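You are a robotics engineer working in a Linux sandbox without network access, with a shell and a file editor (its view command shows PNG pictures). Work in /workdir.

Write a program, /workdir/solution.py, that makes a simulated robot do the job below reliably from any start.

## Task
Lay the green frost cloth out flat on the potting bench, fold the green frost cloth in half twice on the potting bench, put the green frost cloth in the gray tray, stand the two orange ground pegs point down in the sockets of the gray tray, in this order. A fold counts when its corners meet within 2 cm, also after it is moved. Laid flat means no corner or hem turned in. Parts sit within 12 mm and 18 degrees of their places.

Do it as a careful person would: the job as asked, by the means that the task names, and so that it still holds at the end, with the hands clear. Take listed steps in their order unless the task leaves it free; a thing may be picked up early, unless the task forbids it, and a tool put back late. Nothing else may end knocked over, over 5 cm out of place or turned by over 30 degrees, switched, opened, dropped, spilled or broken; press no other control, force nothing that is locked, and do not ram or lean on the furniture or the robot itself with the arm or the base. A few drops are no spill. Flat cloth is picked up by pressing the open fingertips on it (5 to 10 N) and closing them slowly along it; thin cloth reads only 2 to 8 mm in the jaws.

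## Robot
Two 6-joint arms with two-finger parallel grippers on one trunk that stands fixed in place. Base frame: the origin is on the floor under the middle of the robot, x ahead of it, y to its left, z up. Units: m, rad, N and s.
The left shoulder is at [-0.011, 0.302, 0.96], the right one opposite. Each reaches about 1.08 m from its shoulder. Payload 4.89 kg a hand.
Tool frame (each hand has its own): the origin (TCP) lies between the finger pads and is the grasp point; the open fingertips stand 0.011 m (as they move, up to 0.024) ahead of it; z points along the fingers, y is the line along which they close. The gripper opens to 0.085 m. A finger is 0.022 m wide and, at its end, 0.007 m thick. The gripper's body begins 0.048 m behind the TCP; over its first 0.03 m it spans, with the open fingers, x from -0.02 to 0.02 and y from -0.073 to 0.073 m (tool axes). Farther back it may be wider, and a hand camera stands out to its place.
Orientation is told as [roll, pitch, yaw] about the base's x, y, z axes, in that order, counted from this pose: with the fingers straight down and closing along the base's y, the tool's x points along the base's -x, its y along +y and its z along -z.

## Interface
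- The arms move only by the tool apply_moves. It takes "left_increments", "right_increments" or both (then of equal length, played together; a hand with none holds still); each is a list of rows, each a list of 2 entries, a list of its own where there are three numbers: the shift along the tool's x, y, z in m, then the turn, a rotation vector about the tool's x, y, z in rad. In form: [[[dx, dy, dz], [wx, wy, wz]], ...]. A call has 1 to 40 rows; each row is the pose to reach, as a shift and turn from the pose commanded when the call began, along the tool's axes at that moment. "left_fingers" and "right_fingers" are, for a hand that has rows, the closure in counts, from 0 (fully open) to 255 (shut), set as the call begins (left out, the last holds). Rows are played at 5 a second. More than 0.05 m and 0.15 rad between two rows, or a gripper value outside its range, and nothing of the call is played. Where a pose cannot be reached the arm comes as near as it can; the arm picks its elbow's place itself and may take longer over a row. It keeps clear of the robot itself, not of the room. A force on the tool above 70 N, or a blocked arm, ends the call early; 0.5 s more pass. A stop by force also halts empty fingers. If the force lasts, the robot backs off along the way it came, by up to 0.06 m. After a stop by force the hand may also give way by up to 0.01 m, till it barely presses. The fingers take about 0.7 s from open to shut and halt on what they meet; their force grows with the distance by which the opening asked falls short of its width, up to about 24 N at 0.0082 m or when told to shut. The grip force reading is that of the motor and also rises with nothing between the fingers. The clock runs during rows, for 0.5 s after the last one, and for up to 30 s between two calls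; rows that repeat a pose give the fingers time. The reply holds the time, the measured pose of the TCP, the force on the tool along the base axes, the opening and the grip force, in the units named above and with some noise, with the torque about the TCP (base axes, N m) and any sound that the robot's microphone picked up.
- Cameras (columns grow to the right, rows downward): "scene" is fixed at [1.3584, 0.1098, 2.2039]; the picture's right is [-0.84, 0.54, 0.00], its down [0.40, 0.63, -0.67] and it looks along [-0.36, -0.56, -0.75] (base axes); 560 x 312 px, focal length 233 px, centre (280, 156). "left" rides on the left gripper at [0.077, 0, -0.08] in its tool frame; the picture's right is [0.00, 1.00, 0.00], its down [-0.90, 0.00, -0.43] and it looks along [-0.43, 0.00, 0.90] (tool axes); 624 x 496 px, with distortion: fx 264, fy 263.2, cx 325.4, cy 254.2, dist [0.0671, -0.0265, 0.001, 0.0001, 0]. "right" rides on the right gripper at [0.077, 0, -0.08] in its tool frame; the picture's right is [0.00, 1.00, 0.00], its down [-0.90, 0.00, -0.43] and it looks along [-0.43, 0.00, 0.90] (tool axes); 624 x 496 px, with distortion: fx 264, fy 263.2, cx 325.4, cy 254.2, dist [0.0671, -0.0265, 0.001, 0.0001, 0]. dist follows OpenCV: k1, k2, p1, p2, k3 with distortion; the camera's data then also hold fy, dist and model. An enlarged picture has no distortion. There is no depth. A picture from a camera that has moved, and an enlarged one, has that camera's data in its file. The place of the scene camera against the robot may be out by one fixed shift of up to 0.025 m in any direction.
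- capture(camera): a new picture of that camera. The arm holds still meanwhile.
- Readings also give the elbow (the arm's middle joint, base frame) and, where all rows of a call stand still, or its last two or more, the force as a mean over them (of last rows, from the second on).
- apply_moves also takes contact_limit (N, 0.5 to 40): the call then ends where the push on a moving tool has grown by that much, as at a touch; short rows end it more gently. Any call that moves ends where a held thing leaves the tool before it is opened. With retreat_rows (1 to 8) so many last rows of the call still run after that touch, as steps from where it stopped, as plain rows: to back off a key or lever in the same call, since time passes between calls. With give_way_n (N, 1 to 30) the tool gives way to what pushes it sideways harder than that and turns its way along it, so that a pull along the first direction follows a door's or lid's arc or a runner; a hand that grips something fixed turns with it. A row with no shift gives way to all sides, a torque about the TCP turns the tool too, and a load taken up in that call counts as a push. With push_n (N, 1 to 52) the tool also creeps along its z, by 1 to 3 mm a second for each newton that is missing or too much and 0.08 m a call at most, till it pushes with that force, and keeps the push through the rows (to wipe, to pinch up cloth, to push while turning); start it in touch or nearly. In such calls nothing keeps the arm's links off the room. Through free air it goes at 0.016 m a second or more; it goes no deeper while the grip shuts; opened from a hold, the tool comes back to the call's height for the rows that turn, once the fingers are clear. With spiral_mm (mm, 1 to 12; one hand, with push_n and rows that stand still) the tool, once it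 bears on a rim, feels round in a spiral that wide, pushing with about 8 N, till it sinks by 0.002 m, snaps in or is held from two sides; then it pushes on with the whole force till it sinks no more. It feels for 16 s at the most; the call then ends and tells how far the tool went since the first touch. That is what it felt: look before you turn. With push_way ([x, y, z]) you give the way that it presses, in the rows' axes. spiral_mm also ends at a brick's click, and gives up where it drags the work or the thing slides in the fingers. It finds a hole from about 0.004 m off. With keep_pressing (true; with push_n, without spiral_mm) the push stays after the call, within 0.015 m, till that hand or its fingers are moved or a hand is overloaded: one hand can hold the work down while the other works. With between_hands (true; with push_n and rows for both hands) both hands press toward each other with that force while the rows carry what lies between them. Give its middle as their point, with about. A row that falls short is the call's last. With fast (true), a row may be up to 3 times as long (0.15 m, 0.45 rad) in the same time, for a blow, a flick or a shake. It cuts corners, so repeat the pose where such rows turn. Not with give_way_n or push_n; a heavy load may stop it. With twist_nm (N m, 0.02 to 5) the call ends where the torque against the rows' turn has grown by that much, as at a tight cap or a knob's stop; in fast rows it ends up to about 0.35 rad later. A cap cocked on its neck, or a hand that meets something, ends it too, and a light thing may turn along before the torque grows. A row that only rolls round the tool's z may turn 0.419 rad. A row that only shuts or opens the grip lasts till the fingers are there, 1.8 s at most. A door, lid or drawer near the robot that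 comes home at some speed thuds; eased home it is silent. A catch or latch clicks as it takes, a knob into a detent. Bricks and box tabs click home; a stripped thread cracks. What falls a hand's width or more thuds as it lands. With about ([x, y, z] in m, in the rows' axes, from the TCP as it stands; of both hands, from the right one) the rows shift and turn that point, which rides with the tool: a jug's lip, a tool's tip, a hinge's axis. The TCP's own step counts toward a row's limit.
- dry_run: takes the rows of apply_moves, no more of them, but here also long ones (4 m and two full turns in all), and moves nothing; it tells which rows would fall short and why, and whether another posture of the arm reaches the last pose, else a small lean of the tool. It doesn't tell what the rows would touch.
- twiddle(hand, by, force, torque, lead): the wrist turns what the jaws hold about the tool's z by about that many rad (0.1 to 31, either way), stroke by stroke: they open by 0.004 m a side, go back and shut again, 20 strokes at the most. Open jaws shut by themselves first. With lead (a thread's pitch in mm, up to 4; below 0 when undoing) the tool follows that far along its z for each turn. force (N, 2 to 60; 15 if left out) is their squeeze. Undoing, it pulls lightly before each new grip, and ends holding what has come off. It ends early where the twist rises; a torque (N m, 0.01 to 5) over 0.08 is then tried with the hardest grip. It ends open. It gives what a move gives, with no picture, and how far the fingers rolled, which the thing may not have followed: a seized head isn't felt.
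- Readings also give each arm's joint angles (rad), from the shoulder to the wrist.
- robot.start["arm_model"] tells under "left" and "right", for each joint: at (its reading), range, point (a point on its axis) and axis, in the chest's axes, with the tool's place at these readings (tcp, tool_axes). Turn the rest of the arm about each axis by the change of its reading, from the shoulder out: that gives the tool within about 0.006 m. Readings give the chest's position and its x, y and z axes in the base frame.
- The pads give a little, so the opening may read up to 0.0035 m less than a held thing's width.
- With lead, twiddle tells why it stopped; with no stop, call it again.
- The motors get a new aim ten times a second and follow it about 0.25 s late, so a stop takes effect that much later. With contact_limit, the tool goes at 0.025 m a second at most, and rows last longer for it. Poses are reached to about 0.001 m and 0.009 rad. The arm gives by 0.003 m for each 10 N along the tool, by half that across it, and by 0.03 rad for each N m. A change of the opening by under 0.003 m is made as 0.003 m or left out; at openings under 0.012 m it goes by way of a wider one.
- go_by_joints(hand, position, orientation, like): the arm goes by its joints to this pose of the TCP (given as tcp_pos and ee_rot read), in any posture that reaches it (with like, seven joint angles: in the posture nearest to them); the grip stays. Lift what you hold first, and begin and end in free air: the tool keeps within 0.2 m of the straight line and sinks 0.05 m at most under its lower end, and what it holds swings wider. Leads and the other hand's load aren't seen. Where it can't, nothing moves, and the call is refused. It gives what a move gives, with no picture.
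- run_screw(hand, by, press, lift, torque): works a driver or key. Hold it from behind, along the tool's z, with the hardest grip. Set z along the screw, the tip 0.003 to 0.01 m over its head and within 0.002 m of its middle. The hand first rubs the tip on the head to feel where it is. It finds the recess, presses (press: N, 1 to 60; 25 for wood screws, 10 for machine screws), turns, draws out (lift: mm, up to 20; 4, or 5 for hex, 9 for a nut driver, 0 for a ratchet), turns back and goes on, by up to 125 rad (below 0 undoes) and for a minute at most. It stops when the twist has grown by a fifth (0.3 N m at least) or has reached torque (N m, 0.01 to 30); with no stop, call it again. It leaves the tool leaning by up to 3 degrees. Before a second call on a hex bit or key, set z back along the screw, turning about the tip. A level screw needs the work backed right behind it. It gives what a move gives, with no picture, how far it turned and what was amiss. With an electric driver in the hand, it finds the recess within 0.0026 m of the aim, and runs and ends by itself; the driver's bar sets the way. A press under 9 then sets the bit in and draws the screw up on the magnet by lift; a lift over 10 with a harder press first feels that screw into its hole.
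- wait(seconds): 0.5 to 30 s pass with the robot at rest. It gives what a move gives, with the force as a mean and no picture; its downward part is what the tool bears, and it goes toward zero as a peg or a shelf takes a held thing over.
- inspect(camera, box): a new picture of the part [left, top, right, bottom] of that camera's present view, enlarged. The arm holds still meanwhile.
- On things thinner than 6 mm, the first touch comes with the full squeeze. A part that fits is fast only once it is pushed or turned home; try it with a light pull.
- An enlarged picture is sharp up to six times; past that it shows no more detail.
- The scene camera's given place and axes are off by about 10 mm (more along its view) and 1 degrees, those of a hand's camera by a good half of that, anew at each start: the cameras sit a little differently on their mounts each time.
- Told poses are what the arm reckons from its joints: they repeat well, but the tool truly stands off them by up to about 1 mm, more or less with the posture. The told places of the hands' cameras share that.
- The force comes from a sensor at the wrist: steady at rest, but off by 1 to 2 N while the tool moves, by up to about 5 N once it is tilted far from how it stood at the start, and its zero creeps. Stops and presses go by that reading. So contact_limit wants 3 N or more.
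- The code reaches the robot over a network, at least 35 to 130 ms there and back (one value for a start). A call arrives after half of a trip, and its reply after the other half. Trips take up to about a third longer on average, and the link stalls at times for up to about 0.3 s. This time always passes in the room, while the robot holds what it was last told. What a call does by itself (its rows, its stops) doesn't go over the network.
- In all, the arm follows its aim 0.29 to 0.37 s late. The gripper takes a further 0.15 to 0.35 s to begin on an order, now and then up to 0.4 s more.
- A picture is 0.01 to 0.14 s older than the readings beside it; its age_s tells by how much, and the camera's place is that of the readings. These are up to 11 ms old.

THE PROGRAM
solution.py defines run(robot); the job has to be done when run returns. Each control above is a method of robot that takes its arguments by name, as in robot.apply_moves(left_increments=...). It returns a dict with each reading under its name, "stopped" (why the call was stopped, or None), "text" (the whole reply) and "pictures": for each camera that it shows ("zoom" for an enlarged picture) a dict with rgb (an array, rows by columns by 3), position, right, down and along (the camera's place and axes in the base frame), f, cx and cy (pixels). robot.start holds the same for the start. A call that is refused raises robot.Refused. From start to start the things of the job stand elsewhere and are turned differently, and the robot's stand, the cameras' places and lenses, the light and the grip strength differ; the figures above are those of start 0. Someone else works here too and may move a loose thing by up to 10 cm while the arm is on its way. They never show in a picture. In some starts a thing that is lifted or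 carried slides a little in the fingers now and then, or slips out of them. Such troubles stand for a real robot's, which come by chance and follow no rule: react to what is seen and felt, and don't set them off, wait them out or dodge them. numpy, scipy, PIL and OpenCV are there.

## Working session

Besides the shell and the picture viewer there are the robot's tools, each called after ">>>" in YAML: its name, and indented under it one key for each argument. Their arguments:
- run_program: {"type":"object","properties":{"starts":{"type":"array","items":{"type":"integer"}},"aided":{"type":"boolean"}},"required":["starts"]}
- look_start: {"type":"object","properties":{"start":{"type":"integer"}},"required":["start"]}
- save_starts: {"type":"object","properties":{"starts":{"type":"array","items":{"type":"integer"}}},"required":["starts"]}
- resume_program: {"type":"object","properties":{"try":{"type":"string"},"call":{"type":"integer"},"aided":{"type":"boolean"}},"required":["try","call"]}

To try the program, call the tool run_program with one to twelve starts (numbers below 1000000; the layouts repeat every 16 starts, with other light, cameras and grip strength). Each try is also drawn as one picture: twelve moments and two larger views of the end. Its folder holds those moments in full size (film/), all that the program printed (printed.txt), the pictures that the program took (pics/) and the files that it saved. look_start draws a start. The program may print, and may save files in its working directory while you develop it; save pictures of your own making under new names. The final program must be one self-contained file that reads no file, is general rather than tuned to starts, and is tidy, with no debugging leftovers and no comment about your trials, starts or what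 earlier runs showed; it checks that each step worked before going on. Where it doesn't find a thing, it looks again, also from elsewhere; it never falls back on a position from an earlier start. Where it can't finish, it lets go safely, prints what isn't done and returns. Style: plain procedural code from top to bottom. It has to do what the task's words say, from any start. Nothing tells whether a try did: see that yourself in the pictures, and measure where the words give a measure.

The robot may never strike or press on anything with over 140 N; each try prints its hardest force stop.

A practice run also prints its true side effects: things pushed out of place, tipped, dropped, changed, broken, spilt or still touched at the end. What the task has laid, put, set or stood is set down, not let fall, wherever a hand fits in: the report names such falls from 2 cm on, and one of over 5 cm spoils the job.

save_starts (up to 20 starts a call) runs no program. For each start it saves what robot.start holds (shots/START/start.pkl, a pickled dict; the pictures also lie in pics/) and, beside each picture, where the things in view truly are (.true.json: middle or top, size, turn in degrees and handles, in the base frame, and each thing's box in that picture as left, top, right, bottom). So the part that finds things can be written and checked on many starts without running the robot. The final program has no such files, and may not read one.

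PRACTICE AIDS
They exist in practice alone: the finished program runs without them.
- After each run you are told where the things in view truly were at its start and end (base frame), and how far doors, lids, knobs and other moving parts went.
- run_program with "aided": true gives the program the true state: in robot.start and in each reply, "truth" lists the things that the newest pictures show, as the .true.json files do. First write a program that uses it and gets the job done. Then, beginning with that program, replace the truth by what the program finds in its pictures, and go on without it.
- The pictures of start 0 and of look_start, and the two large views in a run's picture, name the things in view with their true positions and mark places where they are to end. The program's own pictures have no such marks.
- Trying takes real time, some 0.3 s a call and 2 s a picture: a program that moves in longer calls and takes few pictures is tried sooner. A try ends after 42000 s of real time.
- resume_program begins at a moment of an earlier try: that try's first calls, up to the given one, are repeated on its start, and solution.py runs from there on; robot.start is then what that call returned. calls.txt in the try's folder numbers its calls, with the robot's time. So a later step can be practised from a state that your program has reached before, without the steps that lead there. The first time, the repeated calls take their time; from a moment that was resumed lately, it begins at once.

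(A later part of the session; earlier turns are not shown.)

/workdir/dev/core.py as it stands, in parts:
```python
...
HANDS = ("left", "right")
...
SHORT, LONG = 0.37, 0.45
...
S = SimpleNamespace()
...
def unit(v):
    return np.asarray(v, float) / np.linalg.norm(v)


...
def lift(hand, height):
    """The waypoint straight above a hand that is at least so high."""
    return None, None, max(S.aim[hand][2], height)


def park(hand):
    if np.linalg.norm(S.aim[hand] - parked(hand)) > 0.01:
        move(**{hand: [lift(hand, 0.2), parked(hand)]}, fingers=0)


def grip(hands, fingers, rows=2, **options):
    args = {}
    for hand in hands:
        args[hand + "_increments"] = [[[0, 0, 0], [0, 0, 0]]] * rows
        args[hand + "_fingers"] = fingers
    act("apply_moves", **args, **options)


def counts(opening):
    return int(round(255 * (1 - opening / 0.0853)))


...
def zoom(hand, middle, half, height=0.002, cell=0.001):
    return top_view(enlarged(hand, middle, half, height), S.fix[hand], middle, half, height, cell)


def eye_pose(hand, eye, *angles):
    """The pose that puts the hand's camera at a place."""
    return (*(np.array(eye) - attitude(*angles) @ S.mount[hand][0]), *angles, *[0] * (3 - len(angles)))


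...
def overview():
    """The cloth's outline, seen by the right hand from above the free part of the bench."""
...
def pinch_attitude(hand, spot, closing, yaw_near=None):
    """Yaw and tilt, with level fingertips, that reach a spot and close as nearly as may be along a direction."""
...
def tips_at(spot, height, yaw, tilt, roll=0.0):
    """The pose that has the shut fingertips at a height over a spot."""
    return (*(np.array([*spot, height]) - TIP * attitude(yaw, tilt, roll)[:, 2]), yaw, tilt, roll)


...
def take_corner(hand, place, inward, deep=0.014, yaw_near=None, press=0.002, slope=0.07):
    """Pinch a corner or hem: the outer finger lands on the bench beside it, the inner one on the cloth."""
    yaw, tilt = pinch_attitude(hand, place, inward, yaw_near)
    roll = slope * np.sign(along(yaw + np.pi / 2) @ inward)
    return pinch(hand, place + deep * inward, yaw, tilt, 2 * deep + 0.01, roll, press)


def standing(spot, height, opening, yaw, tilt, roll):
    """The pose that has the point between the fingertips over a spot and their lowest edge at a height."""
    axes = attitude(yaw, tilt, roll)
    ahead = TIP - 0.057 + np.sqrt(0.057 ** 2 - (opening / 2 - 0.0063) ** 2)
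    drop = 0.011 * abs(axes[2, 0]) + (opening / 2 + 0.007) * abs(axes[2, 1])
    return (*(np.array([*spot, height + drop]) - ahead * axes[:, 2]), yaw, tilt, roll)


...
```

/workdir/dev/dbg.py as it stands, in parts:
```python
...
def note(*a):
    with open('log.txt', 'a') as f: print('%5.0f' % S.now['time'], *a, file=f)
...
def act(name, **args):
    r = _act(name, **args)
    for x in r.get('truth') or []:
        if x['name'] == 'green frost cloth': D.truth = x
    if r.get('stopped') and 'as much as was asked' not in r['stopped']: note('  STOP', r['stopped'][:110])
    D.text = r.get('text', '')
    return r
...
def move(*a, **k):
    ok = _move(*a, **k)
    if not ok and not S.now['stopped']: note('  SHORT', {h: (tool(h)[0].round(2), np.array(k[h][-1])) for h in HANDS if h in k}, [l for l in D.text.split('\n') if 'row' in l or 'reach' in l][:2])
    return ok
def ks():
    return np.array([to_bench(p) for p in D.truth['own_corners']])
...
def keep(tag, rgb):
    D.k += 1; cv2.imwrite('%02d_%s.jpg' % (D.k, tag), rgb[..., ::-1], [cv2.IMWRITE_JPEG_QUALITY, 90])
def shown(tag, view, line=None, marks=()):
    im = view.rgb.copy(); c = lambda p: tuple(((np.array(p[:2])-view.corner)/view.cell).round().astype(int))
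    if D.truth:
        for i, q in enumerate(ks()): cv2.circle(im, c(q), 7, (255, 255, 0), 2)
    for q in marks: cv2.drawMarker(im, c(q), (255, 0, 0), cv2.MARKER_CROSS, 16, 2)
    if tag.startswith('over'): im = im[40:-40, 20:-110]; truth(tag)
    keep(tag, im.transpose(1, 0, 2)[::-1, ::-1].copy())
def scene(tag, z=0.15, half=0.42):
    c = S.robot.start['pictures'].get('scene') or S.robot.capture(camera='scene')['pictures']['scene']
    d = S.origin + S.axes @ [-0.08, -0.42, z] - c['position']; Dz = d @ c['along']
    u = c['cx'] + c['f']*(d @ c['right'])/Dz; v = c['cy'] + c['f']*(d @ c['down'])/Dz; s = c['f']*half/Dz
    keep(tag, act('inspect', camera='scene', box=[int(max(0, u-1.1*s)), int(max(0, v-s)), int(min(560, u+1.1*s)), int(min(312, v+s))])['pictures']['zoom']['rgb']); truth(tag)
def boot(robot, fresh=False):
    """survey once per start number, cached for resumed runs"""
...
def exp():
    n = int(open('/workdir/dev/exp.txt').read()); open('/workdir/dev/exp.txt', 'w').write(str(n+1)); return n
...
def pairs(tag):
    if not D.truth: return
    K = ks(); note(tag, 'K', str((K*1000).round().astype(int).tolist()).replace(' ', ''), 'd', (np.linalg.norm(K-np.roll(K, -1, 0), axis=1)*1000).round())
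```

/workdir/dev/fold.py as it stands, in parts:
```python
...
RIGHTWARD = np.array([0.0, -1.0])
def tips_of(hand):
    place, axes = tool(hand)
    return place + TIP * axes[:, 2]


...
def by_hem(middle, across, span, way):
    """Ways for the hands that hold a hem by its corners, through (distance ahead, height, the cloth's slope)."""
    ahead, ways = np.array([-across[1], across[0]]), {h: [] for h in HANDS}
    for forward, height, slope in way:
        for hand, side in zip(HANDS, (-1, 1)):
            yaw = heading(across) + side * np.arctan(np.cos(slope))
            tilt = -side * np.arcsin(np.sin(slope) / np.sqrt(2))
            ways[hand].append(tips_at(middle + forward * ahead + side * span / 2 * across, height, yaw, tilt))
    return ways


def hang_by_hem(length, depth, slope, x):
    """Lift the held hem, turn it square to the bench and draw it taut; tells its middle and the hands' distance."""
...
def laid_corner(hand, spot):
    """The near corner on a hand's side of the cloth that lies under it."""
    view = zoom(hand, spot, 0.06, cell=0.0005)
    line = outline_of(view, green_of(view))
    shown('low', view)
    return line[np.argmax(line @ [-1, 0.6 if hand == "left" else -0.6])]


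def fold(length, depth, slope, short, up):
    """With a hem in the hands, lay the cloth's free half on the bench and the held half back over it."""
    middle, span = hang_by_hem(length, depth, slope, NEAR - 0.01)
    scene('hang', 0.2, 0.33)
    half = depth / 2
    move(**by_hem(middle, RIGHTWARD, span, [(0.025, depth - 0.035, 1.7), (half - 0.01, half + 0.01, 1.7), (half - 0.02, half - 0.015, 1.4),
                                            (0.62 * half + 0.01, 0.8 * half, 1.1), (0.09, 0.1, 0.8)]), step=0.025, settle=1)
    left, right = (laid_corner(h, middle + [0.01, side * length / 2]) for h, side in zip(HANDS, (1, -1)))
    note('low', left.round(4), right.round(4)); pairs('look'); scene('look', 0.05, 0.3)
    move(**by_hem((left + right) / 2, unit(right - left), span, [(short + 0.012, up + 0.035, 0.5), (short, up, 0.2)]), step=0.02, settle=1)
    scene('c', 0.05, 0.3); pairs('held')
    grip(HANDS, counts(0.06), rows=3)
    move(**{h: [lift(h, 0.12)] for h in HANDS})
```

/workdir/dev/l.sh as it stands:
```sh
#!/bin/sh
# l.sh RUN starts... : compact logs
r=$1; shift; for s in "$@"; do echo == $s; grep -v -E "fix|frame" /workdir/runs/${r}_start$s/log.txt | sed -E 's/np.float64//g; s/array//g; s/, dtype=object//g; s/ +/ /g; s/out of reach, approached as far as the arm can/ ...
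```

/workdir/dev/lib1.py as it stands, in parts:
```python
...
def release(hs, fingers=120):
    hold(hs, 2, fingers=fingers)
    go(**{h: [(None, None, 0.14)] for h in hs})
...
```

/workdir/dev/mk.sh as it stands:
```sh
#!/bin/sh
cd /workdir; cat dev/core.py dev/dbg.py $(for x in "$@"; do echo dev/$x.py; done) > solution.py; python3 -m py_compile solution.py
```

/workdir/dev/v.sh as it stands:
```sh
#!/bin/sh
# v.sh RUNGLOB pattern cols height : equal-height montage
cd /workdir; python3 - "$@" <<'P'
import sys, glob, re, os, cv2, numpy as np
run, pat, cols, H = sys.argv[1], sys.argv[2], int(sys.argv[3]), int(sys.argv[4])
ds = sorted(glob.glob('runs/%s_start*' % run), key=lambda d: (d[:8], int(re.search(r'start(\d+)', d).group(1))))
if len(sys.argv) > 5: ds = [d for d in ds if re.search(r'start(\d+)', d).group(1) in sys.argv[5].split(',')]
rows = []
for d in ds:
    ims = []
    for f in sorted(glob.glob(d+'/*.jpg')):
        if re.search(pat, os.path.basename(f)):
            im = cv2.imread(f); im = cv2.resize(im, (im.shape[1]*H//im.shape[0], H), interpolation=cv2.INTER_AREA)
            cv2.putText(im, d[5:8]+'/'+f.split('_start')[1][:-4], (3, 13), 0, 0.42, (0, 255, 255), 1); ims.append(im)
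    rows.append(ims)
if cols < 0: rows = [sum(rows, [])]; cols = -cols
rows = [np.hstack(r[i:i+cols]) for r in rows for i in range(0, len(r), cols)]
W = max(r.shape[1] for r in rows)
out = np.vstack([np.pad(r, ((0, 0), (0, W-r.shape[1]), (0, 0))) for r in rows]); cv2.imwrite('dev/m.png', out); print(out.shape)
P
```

```bash
cd /workdir; cat dev/flat.py dev/pegs.py; cat dev/kin.py
```

```text
# ------------------------------------------------------------- laying flat

ANCHOR = np.array([-0.235, -0.185])
DRAG = unit([0.61, -0.79])
PARKED = (-0.25, 0.16, 0.3, 0.0, 0.0, 0.0)
ACROSS = np.array([0.0, 1.0])


def turned(hand, wanted, offset):
    """The yaw nearest to the wanted one that is whole half turns from an offset, within the wrist's range."""
    options = offset + np.pi * np.arange(-3, 4)
    options = options[np.abs(options - bearing_to(hand, S.aim[hand])) < 2.7]
    return options[np.argmin(np.abs(options - wanted))]


def hover(hand, spot, yaw, tilt, half=0.07, height=0.125):
    """The cloth's outline round a spot, from close above it."""
    above = (*(np.array([*spot, 0.0]) - height * attitude(yaw, tilt)[:, 2]), yaw, tilt, 0.0)
    move(**{hand: [(None, None, max(S.aim[hand][2], 0.12)), above]}, fingers=0, settle=1)
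    view = zoom(hand, spot, half, cell=half / 140)
    line = outline_of(view, green_of(view))
    shown('close', view, line)
    inside = cv2.erode(view.shown.astype(np.uint8), np.ones((21, 21)), borderValue=0)
    return [c for c in (corners_of(line) if line is not None else [])
            if inside[tuple(np.clip((c.place - view.corner) / view.cell, 0, 279).astype(int)[::-1])]]


def corner_again(hand, corner, yaw_near=None):
    """A corner as it shows from close by; None if it is no longer there."""
    stance = pinch_attitude(hand, corner.place, corner.inward, yaw_near)
    near_by = [c for c in (hover(hand, corner.place, *stance) if stance else [])
               if np.linalg.norm(c.place - corner.place) < 0.035 and c.inward @ corner.inward > 0.5
               and pinch_attitude(hand, c.place + 0.02 * c.inward, c.inward, yaw_near)]
    return max(near_by, key=lambda c: c.merit, default=None)


def pick_corner(hand, corner, yaw_near=None):
    """Look at a corner from close by and pinch it, a little deeper if the first pinch is empty."""
    for deep in (0.015, 0.021):
        corner = corner_again(hand, corner, yaw_near)
        if corner is None:
            return False
        if take_corner(hand, corner.place, corner.inward, deep, yaw_near):
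            return True
    return False


def press_on(hand, start, end, closing, opening=0.0):
    """Set the fingertips on the cloth, in an attitude that will also serve at the end of a slide."""
    farther = max(start, end, key=lambda p: np.linalg.norm(p - S.shoulder[hand][:2]))
    stance = pinch_attitude(hand, farther, closing, S.aim[hand][3])
    if stance:
        move(**{hand: [(None, None, max(S.aim[hand][2], 0.1))] + [standing(start, z, opening, *stance, 0.0) for z in (0.07, 0.015)]},
             fingers=counts(opening))
        move(**{hand: [standing(start, -0.001, opening, *stance, 0.0)]}, step=0.012, options={"contact_limit": 5})
    return stance is not None


def draw(hand, shift):
    """Slide the pressed fingertips, and with them the cloth's top layer, and lift them."""
    move(**{hand: [(*(S.aim[hand][:2] + shift),)]}, step=0.025, pressed=True)
    move(**{hand: [(None, None, S.aim[hand][2] + 0.08)]})


def slide(hand, start, shift, closing=ACROSS, opening=0.0):
    if press_on(hand, start, start + shift, closing, opening):
        draw(hand, shift)


def let_go(*hands):
    grip(hands, 0, rows=3)
    move(**{h: [(None, None, S.aim[h][2] + 0.1)] for h in hands})


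def park_left():
    move(left=[(None, None, max(S.aim["left"][2], 0.2)), PARKED], fingers=0)


def trail_out(length):
    """Hang the cloth from the right hand and trail it over the bench, its lowest corner near the left hand."""
    move(right=[(None, None, 0.32, None, 0, 0), (ANCHOR[0] + 0.06, -0.3, length + 0.04, heading(DRAG) + np.pi / 2)])
    move(right=[(*ANCHOR,)], step=0.025, settle=3)
    move(right=[(*(ANCHOR + (length - 0.1) * DRAG), 0.23)], step=0.035)


def take_tail():
    """With the cloth in the right hand, get its lowest corner into the left."""
    length = 0.58
    for _ in range(3):
        trail_out(length)
        if not holds("right"):
            return False
        corners = hover("left", ANCHOR + 0.08 * DRAG, *pinch_attitude("left", ANCHOR, DRAG, 0.0), half=0.16, height=0.22)
        corners = [c for c in corners if c.inward @ DRAG > 0]
        tail = min(corners, key=lambda c: c.place @ DRAG - 0.012 * max(c.merit, -3), default=None)
        beyond = (tail.place - ANCHOR) @ DRAG if tail else 0.2
        note('tail %.3f' % beyond, tail and (tail.place.round(3), round(tail.merit, 1)), near('right'))
        if tail and (tail.place[1] > -0.19 or tail.place[0] < EDGE + 0.025):
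            shift = min(max((-0.2 - tail.place[1]) / DRAG[1], (EDGE + 0.035 - tail.place[0]) / DRAG[0]), 0.08) * DRAG
            move(right=[(*(S.aim["right"][:2] + shift),)], step=0.025)
            tail.place = tail.place + shift
        if tail and tail.place[1] > -0.3 and pick_corner("left", tail, 0.0):
            return True
        length = max(0.35, length - max(0.0, beyond - 0.06))
        park_left()
    return False


def hang_and_lay(closing):
    """Stretch the cloth between the hands and lay it down toward the robot; tells the hands' distance, or None."""
    gap = S.aim["right"][:3] - S.aim["left"][:3]
    span, turn = np.linalg.norm(gap) - 0.03, wrap(-np.pi / 2 - heading(gap))
    yaws = {h: turned(h, S.aim[h][3] + turn, closing) for h in HANDS}
    height = 0.36 if closing == 0 else 0.5 if span < 0.37 else 0.42
    side = -0.24 if height == 0.5 else -0.2
    x = min(0.0 if closing == 0 else 0.14, farthest("left", side, height))
    inward = 0.03 * unit(gap[:2])
    move(left=[(*(S.aim["left"][:2] + inward), 0.22, None, 0, 0), (x, side, height, yaws["left"])],
         right=[(*(S.aim["right"][:2] - inward), 0.26, None, 0, 0), (x, side - span, height, yaws["right"])], settle=1)
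    slack = move(right=[(None, side - 0.62)], step=0.005, options={"contact_limit": 3})
    span = np.linalg.norm(tool("left")[0] - tool("right")[0])
    held = all(holds(h) for h in HANDS) and not slack
    note('span %.3f' % span, held, [(S.now[h + '_opening'], near(h), round(np.degrees(yaws[h]))) for h in HANDS])
    scene('hang', 0.2, 0.42)
    depth = 0.28 if span > 0.49 else 0.35 if span > 0.385 else 0.43
    y = side - span + 0.012
    x = min(x, 0.0) if y < -0.67 else x
    end = max(x - depth - 0.02, -0.3, S.shoulder["right"][0] + 0.21)
    way = [(x, height), (x - 0.02, min(height, depth + 0.005)), (end, max(0.045, depth - (x - end) + 0.06)), (end, 0.045)]
    move(left=[(a, side, b) for a, b in way], right=[(a, y, b) for a, b in way], step=0.035, settle=1)
    return span if held else None


def usable(corner):
    x, y = corner.place
    return x > EDGE + 0.012 and y < -0.165 and y > -0.75 and pinch_attitude("right", corner.place, corner.inward)


def upper_tip(line):
    """Of the corners that trail behind a cloth laid doubled, the one that belongs to the upper layer."""
    tips = [c for c in corners_of(line) if c.inward[0] < -0.3 and c.place[0] > S.aim["left"][0] + 0.1 and usable(c)]
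    tips = sorted(tips, key=lambda c: -c.merit - 30 * c.place[0])[:2]
    note('tips', [(c.place.round(3), round(c.merit, 1)) for c in tips])
    if len(tips) < 2 or np.linalg.norm(tips[0].place - tips[1].place) > 0.2 or tips[1].merit < -2.5:
        return tips[0] if tips else None
    slide("right", (tips[0].place + tips[1].place) / 2 - [np.abs(tips[0].place - tips[1].place)[1] / 2 + 0.03, 0], np.array([0.03, 0]))
    after = corners_of(overview())
    moved = [min(after, key=lambda c: np.linalg.norm(c.place - tip.place - [0.01, 0])) for tip in tips]
    note('moved', [(a.place - b.place).round(3) for a, b in zip(moved, tips)])
    return moved[int(np.argmax([a.place[0] - b.place[0] for a, b in zip(moved, tips)]))]


def open_from(corner):
    """Open the cloth from one corner: by its diagonal first, then by a hem."""
    if pick_corner("right", corner) and take_tail():
        span = hang_and_lay(0.0)
        for _ in range(2):
            let_go("right")
            tip = upper_tip(overview()) if span and holds("left") else None
            if tip is None or not pick_corner("right", tip, 2.3):
                break
            span = hang_and_lay(np.pi / 2)
            if span is None or span < 0.49:
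                break
    elif holds("right"):
        move(right=[(*(S.aim["right"][:2] + 0.05 * DRAG), 0.06)])


def whole_hems(line):
    """Hems that lie straight between two sound corners, as (corner for the left hand, corner for the right)."""
    corners = [c for c in corners_of(line) if c.merit > -1.2 and c.place[0] > EDGE + 0.012]
    hems = []
    for a, b in zip(corners, corners[1:] + corners[:1]):
        length = np.linalg.norm(b.place - a.place)
        between = np.roll(line, -a.index, 0)[:(b.index - a.index) % len(line)]
        if (min(abs(length - SHORT), abs(length - LONG)) < 0.022
                and np.abs(cross(between - a.place, unit(b.place - a.place))).max() < 0.025):
            hems.append(sorted((a, b), key=lambda c: c.place[0] - c.place[1]))
    return hems


def open_by(hem):
    """Hang the cloth by one whole hem and lay it down anew."""
    turn = wrap(-np.pi / 2 - heading(hem[1].place - hem[0].place))
    if pick_corner("left", hem[0], -np.pi / 2 - turn) and pick_corner("right", hem[1], np.pi / 2 - turn):
        hang_and_lay(np.pi / 2)


def area_of(line):
    return cross(line, np.roll(line, -1, 0)).sum() / 2


def lies_flat(line):
    return len(whole_hems(line)) == 4 and area_of(line) > 0.96 * SHORT * LONG


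def lay_flat():
    tried, pulled = [], 0
    for _ in range(16):
        line = overview()
        hems = whole_hems(line)
        note('area %.3f' % (area_of(line) / SHORT / LONG), 'hems', len(hems), [(c.place.round(3).tolist(), round(float(c.merit), 1)) for c in corners_of(line) if c.merit > -3])
        if lies_flat(line):
            return line
        if S.now['time'] - D.t0 > 290: return
        far = [h for h in hems if h[0].inward[0] < -0.4 and h[1].inward[0] < -0.4]
        if far and line[:, 0].min() < EDGE + 0.008 and pulled < 2:
            left, right = (c.place for c in far[0])
            depth = SHORT + LONG - np.linalg.norm(left - right)
            middle = (left + right) / 2
            slide("right", middle - [0.03, 0], np.array([max(0.03, EDGE + 0.03 + depth - middle[0]), -0.43 - middle[1]]), opening=0.085)
            pulled += 1
            continue
        pulled = 0
        hems = [h for h in hems if h[0].place[1] > -0.33 and pinch_attitude("left", h[0].place, h[0].inward) and usable(h[1])
                and all(np.linalg.norm(h[0].place - p) > 0.01 for p in tried[-1:])]
        if hems:
            hem = max(hems, key=lambda h: min(c.merit for c in h) + 10 * np.linalg.norm(h[0].place - h[1].place))
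            tried.append(hem[0].place)
            open_by(hem)
        else:
            corner = max(filter(usable, corners_of(line)),
                         key=lambda c: c.merit - 3 * sum(np.linalg.norm(c.place - p) < 0.015 for p in tried))
            tried.append(corner.place)
            open_from(corner)
        let_go(*HANDS)
        park_left()


# -------------------------------------------------------------------- pegs

PEG = 0.096


def peg_grip(hand, peg, height, slant=0.6, skew=0.0):
    """The pose that takes a lying peg just under its head, the fingers slanting toward its point."""
    bearing = bearing_to(hand, peg.place)
    yaw = bearing + np.clip(wrap(heading(-peg.way) + skew - bearing), -2.7, 2.7)
    return standing(peg.place - (PEG / 2 - 0.033) * peg.way, height, 0.014, yaw, -slant, 0.0)


def pick_peg(hand, peg):
    """Look at a peg from close by and grip it; tells where its point is and how it slants in the tool, or None."""
    above = eye_pose(hand, (*peg.place, 0.24), peg_grip(hand, peg, 0.0)[3], -0.25)
    move(**{hand: [lift(hand, 0.15), above]}, fingers=counts(0.036), settle=1)
    view = zoom(hand, peg.place, 0.08, 0.025, 0.0006)
    shown('peg', view)
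    peg = min(pegs_in(view), key=lambda p: np.linalg.norm(p.place - peg.place), default=None)
    stances = [(slant, skew) for skew in (0.0, 0.2, -0.2, 0.4, -0.4) for slant in (0.6, 0.5, 0.75)] if peg else []
    stance = next((s for s in stances if within_reach(hand, peg_grip(hand, peg, 0.01, *s))
                   and can_go(hand, *(peg_grip(hand, peg, z, *s) for z in (0.09, 0.01)))), None)
    if stance is None:
        return None
    move(**{hand: [peg_grip(hand, peg, z, *stance) for z in (0.09, 0.06)]})
    move(**{hand: [peg_grip(hand, peg, -0.01, *stance)]}, step=0.01, options={"contact_limit": 4})
    rise(hand, [0.0025, 0.0025])
    grip([hand], 255)
    note('peg grip', hand, stance, peg.place.round(4), peg.way.round(3), 'level %.4f' % (tool(hand)[0][2] - peg_grip(hand, peg, 0.0, *stance)[2]), S.now[hand + "_opening"])
    rise(hand, [0.01, 0.04, 0.08])
    return stance[0] if 0.008 < S.now[hand + "_opening"] < 0.018 else None


def peg_point(slant):
    """Where the point of a peg that is held at a slant is, in the tool's axes."""
    return np.array([-0.007, 0, 0.021]) + 0.071 * np.array([np.cos(slant), 0, np.sin(slant)])


def peg_upright(socket, height, yaw, slant):
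    """The pose that has the held peg upright, its point at a height over a socket."""
    return (*(np.array([*socket, height]) - attitude(yaw, np.pi / 2 - slant) @ peg_point(slant)), yaw, np.pi / 2 - slant, 0.0)


def slant_seen(hand, slant):
    """The held peg's slant as the hand's camera shows it, which differs if it has slid round in the fingers."""
    place, axes = tool(hand)
    slants = np.arange(slant - 0.4, 1.7, 0.01)
    points = place + np.array([[peg_point(s) + [0, y, 0] for y in np.linspace(-0.003, 0.003, 7)] for s in slants]) @ axes.T
    picture = snap(hand); keep('hand', picture['rgb'])
    rgb = cv2.remap(np.ascontiguousarray(picture["rgb"]), project(picture, S.fix[hand], points).astype(np.float32), None, cv2.INTER_LINEAR)
    orange = orange_of(SimpleNamespace(rgb=rgb, shown=1)).max(1)
    seen = slants[np.argmax(orange > max(0.45, (orange[:5].mean() + orange.max()) / 2))]
    note('slant', slant, seen)
    return seen - np.clip(seen - slant, -0.06, 0.06)


def seat_peg(hand, slant, socket):
    """Bring the held peg upright over a socket, lower it till it rests there and let it go."""
    yaws = np.arange(-3, 17) / 10
    spans = np.array([arm_span(hand, np.array(p[:3]), attitude(*p[3:]))[0] for p in (peg_upright(socket, 0.0, y, slant) for y in yaws)])
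    yaw = yaws[np.argmin(np.abs(yaws) + 100 * np.maximum(0, np.abs(spans - 0.53) - 0.24))]
    move(**{hand: [lift(hand, 0.2), peg_upright(socket, RIM + 0.08, yaw, slant)]})
    for _ in range(3):
        move(**{hand: [peg_upright(socket, RIM + 0.03, yaw, slant)]}, settle=1)
        if not holds(hand):
            return
        slant = slant_seen(hand, slant)
        rings = [(merit - 3 * np.linalg.norm(place - socket), *place) for place, merit in rings_in(zoom(hand, socket, 0.06, RIM, 0.0006))
                 if merit > 0.75]
        note('ring', yaw, rings and (np.array(max(rings)[1:]) - socket).round(4))
        socket = np.array(max(rings)[1:]) if rings else socket
        move(**{hand: [peg_upright(socket, RIM + 0.02, yaw, slant)]})
        move(**{hand: [peg_upright(socket, 0.0, yaw, slant)]}, step=0.01, options={"contact_limit": 4})
        place, axes = tool(hand)
        note('seated', (place + axes @ peg_point(slant)).round(4), S.now[hand + "_opening"])
        if (place + axes @ peg_point(slant))[2] < RIM - 0.025:
            break
    grip([hand], counts(0.045))
    move(**{hand: [(*(place - 0.05 * axes[:, 2]),), (None, None, 0.22, None, 0.3)]})


def look_at_kit(sockets, wide):
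    """The sockets that are still empty, and the pegs that lie about."""
    park("right")
    middle = np.mean(sockets, axis=0)
    eye, half = ((middle[0] - 0.07, middle[1] - 0.1, 0.55), 0.45) if wide else ((middle[0] - 0.1, middle[1], 0.36), 0.24)
    move(left=[lift("left", 0.2), eye_pose("left", eye, 0.0, -0.1)], fingers=0, settle=1)
    picture = enlarged("left", middle, half, 0.025)
    heads = [orange_of(top_view(picture, S.fix["left"], socket, 0.016, 0.1, 0.001)) for socket in sockets]
    view = top_view(picture, S.fix["left"], middle, half, 0.025, 0.001); shown('kit', view)
    note('heads', [(head > 0.5).mean().round(2) for head in heads])
    return [socket for socket, head in zip(sockets, heads) if (head > 0.5).mean() < 0.12], pegs_in(view)


def stand_pegs():
    park("right")
    sockets, pegs = find_tray().sockets, True
    for _ in range(9):
        empty, pegs = look_at_kit(sockets, wide=not pegs)
        if not empty:
            return
        if pegs:
            peg = max(pegs, key=lambda p: p.place[1])
            hand = max(HANDS, key=lambda h: (h == "left") + 2 * all(
                arm_span(h, np.array(pose[:3]), attitude(*pose[3:]))[0] < 0.8 and clearance({h: pose, other(h): parked(other(h))}) > 0.2
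                for pose in (peg_grip(h, peg, 0.0), peg_grip(h, peg, 0.15))))
            park(other(hand))
            slant = pick_peg(hand, peg)
            if slant is not None:
                seat_peg(hand, slant, empty[0])
    raise Unfinished("the pegs do not both stand in the sockets")
import sys, pickle, numpy as np
np.set_printoptions(suppress=True, precision=3, linewidth=200)
exec(open('/workdir/dev/core.py').read())
note = lambda *a: None
LAY = {0:(0.864,-0.05,0),1:(0.752,-0.399,-45),9:(0.823,-0.328,-45),2:(0.764,0.25,0),3:(0.814,0.2,0),7:(0.714,0.2,0),5:(0.914,0.2,0),8:(0.714,0.3,0),10:(0.714,0.35,0),11:(0.514,0.3,0),13:(0.814,0.15,0),14:(0.864,0.25,0),15:(0.664,0.25,0)}
def layout(n):
    x, y, a = LAY[n]; S.origin = np.array([x, y, 0.8]); S.axes = Rotation.from_euler('z', np.radians(a)).as_matrix()
    S.shoulder = {h: to_bench([0.06, s*0.42, 0.96]) for h, s in zip(HANDS, (1, -1))}
def skeleton(hand, place, axes):
    span, bearing = arm_span(hand, place, axes)
    side = np.array([*along(bearing + np.pi / 2), 0]); offset = (-0.134 if hand == 'left' else 0.134) * side
    base, centre = S.shoulder[hand], place - 0.242 * axes[:, 2]
    wrist = centre - 0.1 * unit(np.cross(axes[:, 2], side))
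    way = unit(wrist - offset - base); run = min(0.425, (span**2 + 0.425**2 - 0.392**2) / (2*span))
    elbow = base + run*way + np.sqrt(0.425**2 - run**2) * np.cross(way, side)
    joints = np.array([base, base+offset, elbow+offset, elbow, wrist-offset, wrist, centre, place-0.06*axes[:, 2], place+axes@[0.06, 0, -0.08]])
    return np.concatenate([np.linspace(a, b, 12) for a, b in zip(joints, joints[1:])])
def clearance(l, r, names=False):
    P = {h: np.array([*p, 0, 0, 0][:6], float) for h, p in zip(HANDS, (l, r))}
    a, b = (skeleton(h, P[h][:3], reaching(h, P[h])) for h in HANDS)
    d = np.linalg.norm(a[:, None] - b[None], axis=2); i, j = np.unravel_index(d.argmin(), d.shape)
    N = 'shoulder upper elbow fore w1 w2 tool cam'.split()
    return (round(d.min(), 3), N[i//12], N[j//12]) if names else d.min()
if __name__ == '__main__':
    h = np.pi/2
    for n, l, r, ok in [(1, (-0.28,-0.2,0.3,-h), (-0.27,-0.47,0.31,h), 0), (1, (-0.16,-0.24,0.33,-h), (-0.16,-0.69,0.33,h), 0), (1, (-0.21,-0.2,0.25,0), (-0.2,-0.67,0.26,0), 0),
        (1, (-0.2,-0.26,0.03,0.81,0.3), (0.058,-0.564,0.23,0.66), 0), (0, (-0.24,-0.31,0.1,-0.17,0.3), (0.03,-0.55,0.23,0.66), 0), (0, (-0.3,-0.2,0.045,-np.pi), (-0.11,-0.18,0.13,2.39), 0),
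        (1, (-0.3,-0.2,0.045,0), (-0.3,-0.75,0.045,0), 1), (1, (-0.266,-0.2,0.17,0), (-0.266,-0.79,0.17,0), 1), (1, (-0.3,-0.2,0.045,0), (-0.1,-0.37,0.03,h), 1), (9, (-0.264,-0.2,0.23,-h), (-0.264,-0.61,0.23,h), 1),
        (1, (-0.21,-0.237,0.03,0.66,0.2), (0.058,-0.564,0.23,0.66), 1), (0, (-0.3,-0.2,0.15,0), (-0.3,-0.6,0.15,0), 1)]:
        layout(n); print(n, 'ok' if ok else 'BLOCK', clearance(l, r, True))
```

```bash
cd /workdir; ls runs/041_start7; dev/l.sh 041 7; dev/v.sh 041 'low|look' -6 300
```

```text
01_over.jpg
02_hang.jpg
03_low.jpg
04_low.jpg
05_look.jpg
06_c.jpg
07_over.jpg
08_hang.jpg
09_low.jpg
10_low.jpg
11_look.jpg
12_c.jpg
13_over.jpg
calls.txt
film
film.png
log.txt
pics
printed.txt
solution.py
== 7
 192 exp 0
 193 over open 1.0 [[-233,-189,9],[134,-175,1],[146,-628,2],[-228,-638,9]]
 201 pinch left z 0.0238 F 1 5 0.0015 k0 10
 210 pinch right z 0.0236 F 1 6 0.0011 k3 19
 217 taut 0.431 [(0.0015,'k0 10'),(0.0011,'k3 18')]
 217 hang open 0.08 [[-244,-205,401],[-230,-185,42],[-231,-632,32],[-245,-645,406]]
 222 low [-0.2671 -0.1889] [-0.2698 -0.639 ]
 222 look K [[-151,-210,112],[-225,-187,1],[-234,-635,3],[-160,-641,115]] d [135. 448. 134. 431.]
 222 look open 0.52 [[-150,-210,112],[-225,-187,1],[-234,-635,3],[-159,-641,115]]
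 225 c open 0.45 [[-246,-198,27],[-227,-187,1],[-234,-635,1],[-257,-622,26]]
 225 held K [[-246,-198,27],[-227,-187,1],[-234,-635,1],[-257,-622,26]] d [ 34. 448. 36. 424.]
 237 over open 0.45 [[-265,-180,17],[-228,-186,1],[-234,-635,2],[-276,-626,8]]
 237 F1 K [[-265,-180,17],[-228,-186,1],[-234,-635,2],[-276,-626,8]] d [ 41. 449. 43. 446.]
 251 pinch right z 0.0211 F 0 3 0.0029 k1 108
 265 pinch left z 0.0213 F 1 5 0.0033 k0 22
 274 taut 0.127 [(0.0033,'k0 28'),(0.0029,'k1 132')]
 274 hang open 0.06 [[-245,-229,512],[-232,-254,442],[-219,-197,42],[-258,-168,70]]
 280 low [-0.2884 -0.201 ] [-0.2651 -0.3536]
 280 look K [[-157,-239,142],[-141,-262,78],[-227,-177,1],[-260,-191,21]] d [ 70. 143. 41. 166.]
 280 look open 0.24 [[-157,-239,142],[-141,-262,78],[-227,-177,1],[-260,-191,21]]
 283 c open 0.22 [[-266,-227,57],[-234,-240,27],[-266,-168,1],[-267,-194,12]]
 283 held K [[-266,-227,57],[-234,-240,27],[-266,-168,1],[-267,-194,12]] d [46. 83. 28. 56.]
 295 over open 0.25 [[-306,-188,-12],[-241,-243,20],[-267,-167,1],[-268,-190,3]]
 295 F2 K [[-306,-188,-12],[-241,-243,20],[-267,-167,1],[-268,-190,3]] d [91. 83. 23. 41.]
(300, 2276, 3)
```

View /workdir/dev/m.png

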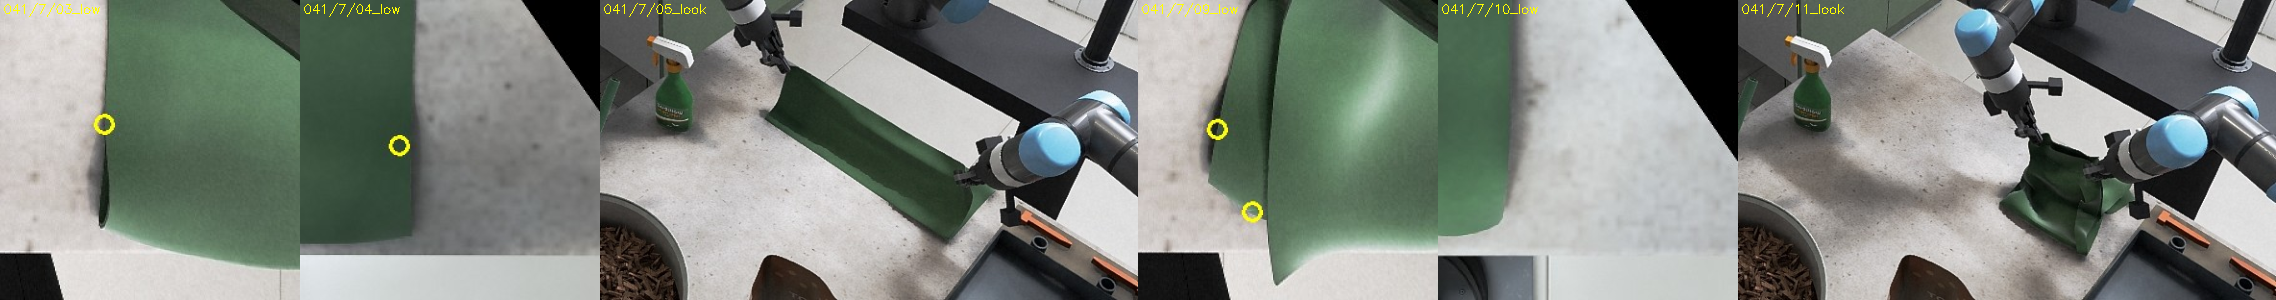

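```bash
cd /workdir
python3 - <<'P'
s=open('dev/fold.py').read()
a=s.index('def fold(')
s=s[:a]+'''def fold(length, depth, slope, short, up):
    """With a hem in the hands, lay the cloth's free half on the bench and the held half back over it."""
    middle, span = hang_by_hem(length, depth, slope, -0.255)
    drop = depth - 0.018
    move(**by_hem(middle, RIGHTWARD, span, [(0.0, drop + 0.01, 1.57), (0.05, drop - 0.008, 1.7), (0.12, drop - 0.035, 1.85)]), step=0.02, settle=1)
    scene('drag', 0.15, 0.33); pairs('drag')
    move(**by_hem(middle, RIGHTWARD, span, [(0.195, drop - 0.12, 1.85), (0.2, 0.175, 1.5), (0.16, 0.145, 1.1), (0.11, 0.1, 0.8)]), step=0.025, settle=1)
    left, right = (laid_corner(h, middle + [0.03, side * length / 2]) for h, side in zip(HANDS, (1, -1)))
    note('low', left.round(4), right.round(4)); pairs('look'); scene('look', 0.05, 0.3)
    move(**by_hem((left + right) / 2, unit(right - left), span, [(short + 0.012, up + 0.035, 0.5), (short, up, 0.2)]), step=0.02, settle=1)
    scene('c', 0.05, 0.3); pairs('held')
    grip(HANDS, counts(0.06), rows=3)
    move(**{h: [lift(h, 0.12)] for h in HANDS})
'''
open('dev/fold.py','w').write(s)
P
cat > dev/x14.py <<'E'
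def box_of(line):
    return [line[np.argmax(line @ way)] for way in ([-1, 1], [1, 1], [1, -1], [-1, -1])]
def take(h, p, inward, deep, yaw):
    move(**{h: [lift(h, 0.15), tips_at(p + deep*inward, 0.1, *pinch_attitude(h, p, inward, yaw))]})
    return take_corner(h, p, inward, deep, yaw)
def run(robot):
    boot(robot); e = exp(); note('exp', e)
    nl, fl, fr, nr = box_of(overview())
    across = unit(nr - nl); ahead = np.array([-across[1], across[0]])
    take('left', nl, unit(ahead + across), 0.017, -2.36); take('right', nr, unit(ahead - across), 0.017, -0.79)
    fold(LONG, SHORT, 0.0, 0.02, 0.012); park('left')
    note(np.array(box_of(overview())).round(3).tolist()); pairs('F1')
E
echo 0 > dev/exp.txt; dev/mk.sh fold x14
```

```text
(no output)
```

>>> resume_program:
  try: "031_start7"
  call: 106
  aided: true

```text
start 7: the program ran to its end; ended at 239 s after 31 calls; force stops 0; side effects: none; picture: runs/042_start7/film.png
truly, at the start (base frame, m): green frost cloth middle [0.577, -0.203, 0.823], its own corners [[0.554, -0.091, 0.801], [0.471, -0.19, 0.806], [0.66, -0.313, 0.801], [0.695, -0.164, 0.801]], 23% lying open; gray tray top [0.714, 0.2, 0.817], turned -90.0 degrees; orange ground peg middle [0.487, 0.268, 0.82], turned 180.0 degrees; orange ground peg middle [0.487, 0.132, 0.82], turned 0.0 degrees; frost kit board middle [0.662, 0.2, 0.806], turned -90.0 degrees; gray tray middle [0.701, 0.2, 0.838], turned -90.0 degrees; small spray bottle middle [0.77, -0.585, 0.912], turned 110.0 degrees
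truly, at the end (base frame, m): green frost cloth middle [0.572, -0.209, 0.803], its own corners [[0.497, 0.023, 0.807], [0.494, 0.016, 0.801], [0.486, -0.437, 0.801], [0.465, -0.417, 0.814]], 51% lying open; gray tray top [0.714, 0.2, 0.817], turned -90.0 degrees; orange ground peg middle [0.487, 0.268, 0.82], turned 180.0 degrees; orange ground peg middle [0.487, 0.132, 0.82], turned 0.0 degrees
truly, parts that move: small spray bottle trigger turns from 0 (shut) to 20 (open) degrees: -0 at the start, -0 to -0 on the way, -0 at the end
```

```bash
cd /workdir; dev/l.sh 042 7; dev/v.sh 042 '.' -4 330
```

```text
== 7
 192 exp 0
 193 over open 1.0 [[-233,-189,9],[134,-175,1],[146,-628,2],[-228,-638,9]]
 201 pinch left z 0.0239 F 1 5 0.0015 k0 11
 210 pinch right z 0.0237 F 1 6 0.0011 k3 18
 217 taut 0.430 [(0.0015,'k0 10'),(0.0011,'k3 17')]
 220 drag open 0.28 [[-137,-207,329],[-217,-184,1],[-226,-637,1],[-135,-645,337]]
 220 drag K [[-137,-207,329],[-217,-184,1],[-226,-637,1],[-135,-645,337]] d [338. 453. 348. 438.]
 224 low [-0.2166 -0.1848] [-0.2243 -0.6375]
 224 look K [[-141,-209,113],[-216,-184,1],[-226,-637,1],[-147,-642,118]] d [137. 453. 141. 433.]
 224 look open 0.49 [[-141,-209,113],[-216,-184,1],[-226,-637,1],[-147,-642,118]]
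 226 c open 0.48 [[-195,-196,27],[-216,-184,1],[-226,-637,1],[-210,-620,31]]
 226 held K [[-195,-196,27],[-216,-184,1],[-226,-637,1],[-210,-620,31]] d [ 36. 453. 38. 424.]
 239 over open 0.51 [[-214,-177,7],[-217,-184,1],[-226,-637,1],[-247,-617,14]]
 239 [[-0.213,-0.177],[-0.03,-0.185],[-0.056,-0.642],[-0.244,-0.621]]
 239 F1 K [[-214,-177,7],[-217,-184,1],[-226,-637,1],[-247,-617,14]] d [ 10. 453. 32. 441.]
(660, 1609, 3)
```

View /workdir/dev/m.png

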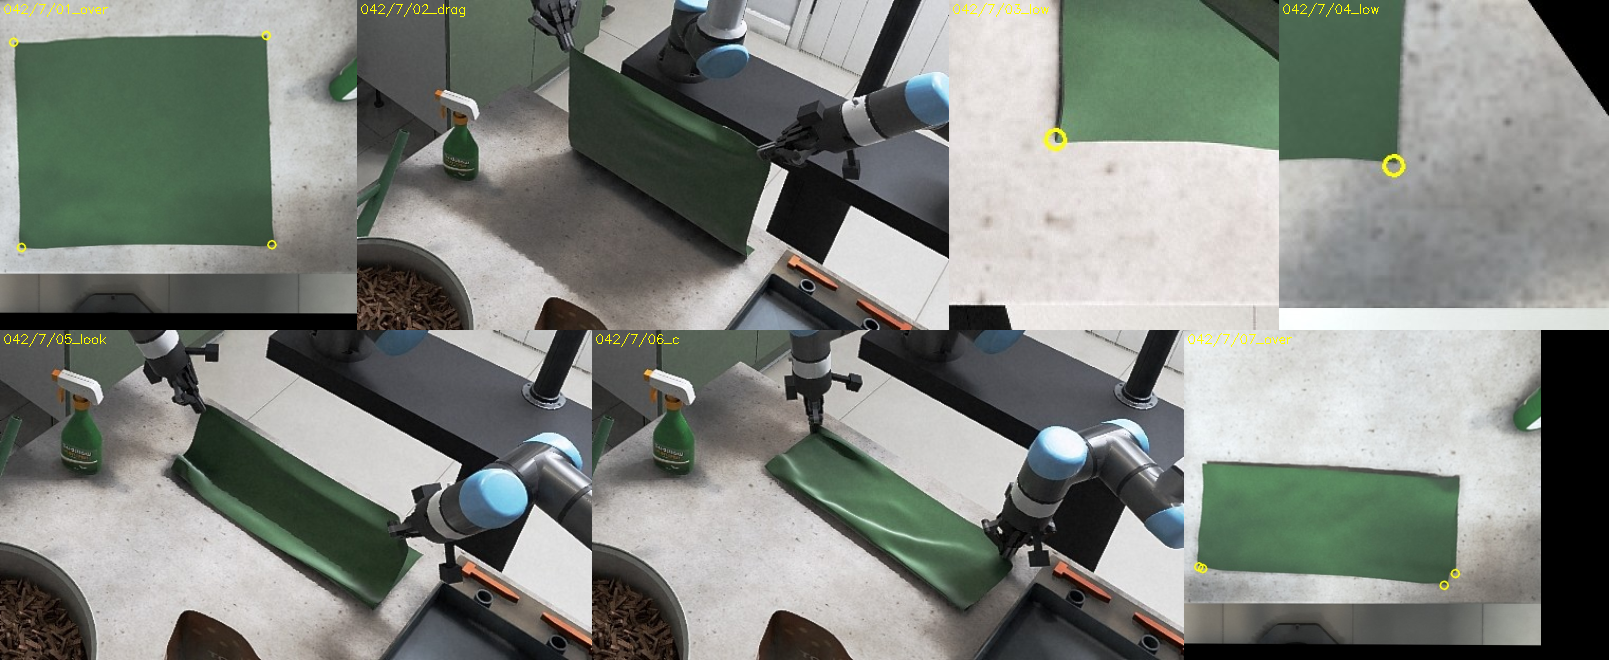

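```bash
cd /workdir
python3 - <<'P'
s=open('dev/fold.py').read()
a=s.index('def fold(')
s=s[:a]+'''def fold(length, depth, slope, short, up):
    """With a hem in the hands, lay the cloth's free half on the bench and the held half back over it."""
    middle, span = hang_by_hem(length, depth, slope, -0.255)
    middle[0] += 0.04
    drop = depth - 0.018
    move(**by_hem(middle, RIGHTWARD, span, [(-0.04, drop + 0.01, 1.57), (0.01, drop - 0.008, 1.7), (0.08, drop - 0.035, 1.85)]), step=0.02)
    move(**by_hem(middle, RIGHTWARD, span, [(0.165, drop - 0.1, 1.9), (0.205, 0.19, 1.8), (0.205, 0.15, 1.5), (0.15, 0.145, 1.15), (0.1, 0.12, 0.85)]), step=0.025, settle=1)
    left, right = (laid_corner(h, middle + [0.0, side * length / 2]) for h, side in zip(HANDS, (1, -1)))
    note('low', left.round(4), right.round(4)); pairs('look'); scene('look', 0.05, 0.3)
    move(**by_hem((left + right) / 2, unit(right - left), span, [(short + 0.025, up + 0.055, 0.5), (short, up, 0.2)]), step=0.02, settle=1)
    scene('c', 0.05, 0.3); pairs('held'); note([tips_of(h).round(3) for h in HANDS])
    grip(HANDS, counts(0.06), rows=3)
    move(**{h: [lift(h, 0.12)] for h in HANDS})
'''
s=s.replace("middle + forward * ahead + side * span / 2 * across","middle + forward * ahead + side * (span / 2 - 0.01 * np.cos(slope) ** 2) * across")
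open('dev/fold.py','w').write(s)
P
dev/mk.sh fold x14
```

```text
(no output)
```

>>> resume_program:
  try: "031_start7"
  call: 106
  aided: true

```text
start 7: the program ran to its end; ended at 238 s after 29 calls; force stops 0; side effects: none; picture: runs/043_start7/film.png
truly, at the start (base frame, m): green frost cloth middle [0.577, -0.203, 0.823], its own corners [[0.554, -0.091, 0.801], [0.471, -0.19, 0.806], [0.66, -0.313, 0.801], [0.695, -0.164, 0.801]], 23% lying open; gray tray top [0.714, 0.2, 0.817], turned -90.0 degrees; orange ground peg middle [0.487, 0.268, 0.82], turned 180.0 degrees; orange ground peg middle [0.487, 0.132, 0.82], turned 0.0 degrees; frost kit board middle [0.662, 0.2, 0.806], turned -90.0 degrees; gray tray middle [0.701, 0.2, 0.838], turned -90.0 degrees; small spray bottle middle [0.77, -0.585, 0.912], turned 110.0 degrees
truly, at the end (base frame, m): green frost cloth middle [0.576, -0.212, 0.803], its own corners [[0.498, 0.014, 0.809], [0.495, 0.014, 0.801], [0.486, -0.439, 0.801], [0.476, -0.423, 0.814]], 51% lying open; gray tray top [0.714, 0.2, 0.817], turned -90.0 degrees; orange ground peg middle [0.487, 0.268, 0.82], turned 180.0 degrees; orange ground peg middle [0.487, 0.132, 0.82], turned 0.0 degrees
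truly, parts that move: small spray bottle trigger turns from 0 (shut) to 20 (open) degrees: -0 at the start, -0 to -0 on the way, -0 at the end
```

```bash
cd /workdir; dev/l.sh 043 7; dev/v.sh 043 'look|_c|over' -4 330
```

```text
== 7
 192 exp 1
 193 over open 1.0 [[-233,-189,9],[134,-175,1],[146,-628,2],[-228,-638,9]]
 201 pinch left z 0.0239 F 1 5 0.0015 k0 10
 210 pinch right z 0.0236 F 1 6 0.0011 k3 19
 217 taut 0.431 [(0.0015,'k0 10'),(0.0011,'k3 17')]
 224 low [-0.2151 -0.1863] [-0.2239 -0.6392]
 224 look K [[-112,-213,132],[-215,-186,1],[-226,-639,1],[-117,-639,139]] d [169. 453. 176. 426.]
 224 look open 0.52 [[-111,-213,132],[-215,-186,1],[-226,-639,1],[-117,-639,139]]
 227 c open 0.5 [[-194,-207,25],[-216,-186,1],[-226,-639,1],[-212,-612,29]]
 227 held K [[-194,-207,25],[-216,-186,1],[-226,-639,1],[-212,-612,29]] d [ 39. 453. 41. 405.]
 227 [([-0.195,-0.208,0.012]),([-0.204,-0.619,0.012])]
 238 over open 0.51 [[-213,-186,9],[-216,-186,1],[-226,-639,1],[-236,-623,14]]
 238 [[-0.212,-0.184],[-0.033,-0.191],[-0.057,-0.644],[-0.223,-0.638]]
 238 F1 K [[-213,-186,9],[-216,-186,1],[-226,-639,1],[-236,-623,14]] d [ 9. 453. 23. 438.]
(330, 1898, 3)
```

View /workdir/dev/m.png

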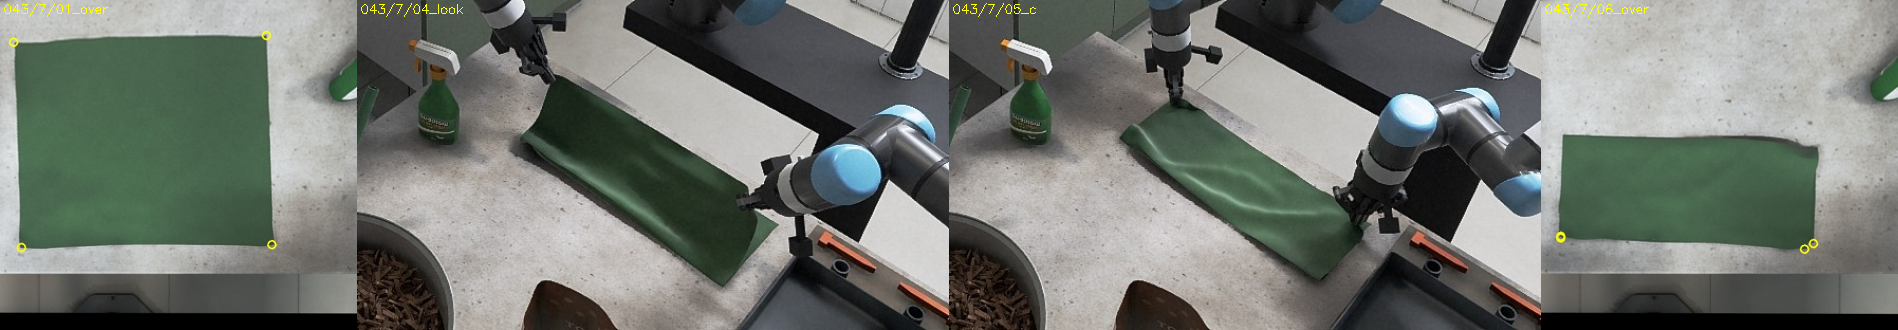

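```bash
cd /workdir; tail -14 runs/043_start7/calls.txt | cut -c1-150
cat > dev/x15.py <<'E'
def look(hand, p, half=0.06, tag='z', yaw=0.0, off=(0, 0), h=0.17):
    move(**{hand: [lift(hand, 0.1), eye_pose(hand, (p[0]+off[0], p[1]+off[1], h), yaw, -0.2)]}, fingers=0, settle=1)
    v = zoom(hand, p[:2], half, cell=0.0004); shown(tag, v); return v
def jaws(hand):
    keep('jaw', act('inspect', camera=hand, box=[245, 250, 405, 400])['pictures']['zoom']['rgb'])
def run(robot):
    boot(robot); e = exp(); note('exp', e)
    S.aim['left'][3:] = -np.pi/2 - np.arctan(np.cos(0.2)), np.arcsin(np.sin(0.2)/2**.5), 0
    S.aim['right'][3:] = -np.pi/2 + np.arctan(np.cos(0.2)), -np.arcsin(np.sin(0.2)/2**.5), 0
    for h in HANDS: jaws(h)
    pairs('held')
    grip(HANDS, counts(0.022), rows=3); pairs('o')
    for h in HANDS: jaws(h)
    move(**{h: [lift(h, 0.12)] for h in HANDS}); 
    look('left', (-0.216, -0.186)); look('right', (-0.226, -0.639)); pairs('F1')
    K = ks(); err = (K[2] - K[3])[:2]
    p = K[3][:2] + [0.022, 0.022]
    move(right=[standing(p, 0.05, 0, -0.79, 0, 0), standing(p, 0.015, 0, -0.79, 0, 0)], fingers=255)
    move(right=[standing(p, 0.0, 0, -0.79, 0, 0)], step=0.012, options={"contact_limit": 4}); note(S.now['right_force'])
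    move(right=[(*(S.aim['right'][:2] + err),)], step=0.01, pressed=True)
    look('right', (-0.226, -0.639)); pairs('dragged')
E
echo 0 > dev/exp.txt; dev/mk.sh fold x15
```

```text
122 219.6 s apply_moves
123 223.9 s apply_moves
124 224.0 s inspect
125 224.1 s inspect
126 224.2 s capture
127 224.3 s inspect
128 227.0 s apply_moves
129 227.1 s capture
130 227.2 s inspect
131 229.3 s apply_moves
132 230.4 s apply_moves
133 235.3 s apply_moves
134 238.1 s apply_moves
135 238.2 s inspect
```

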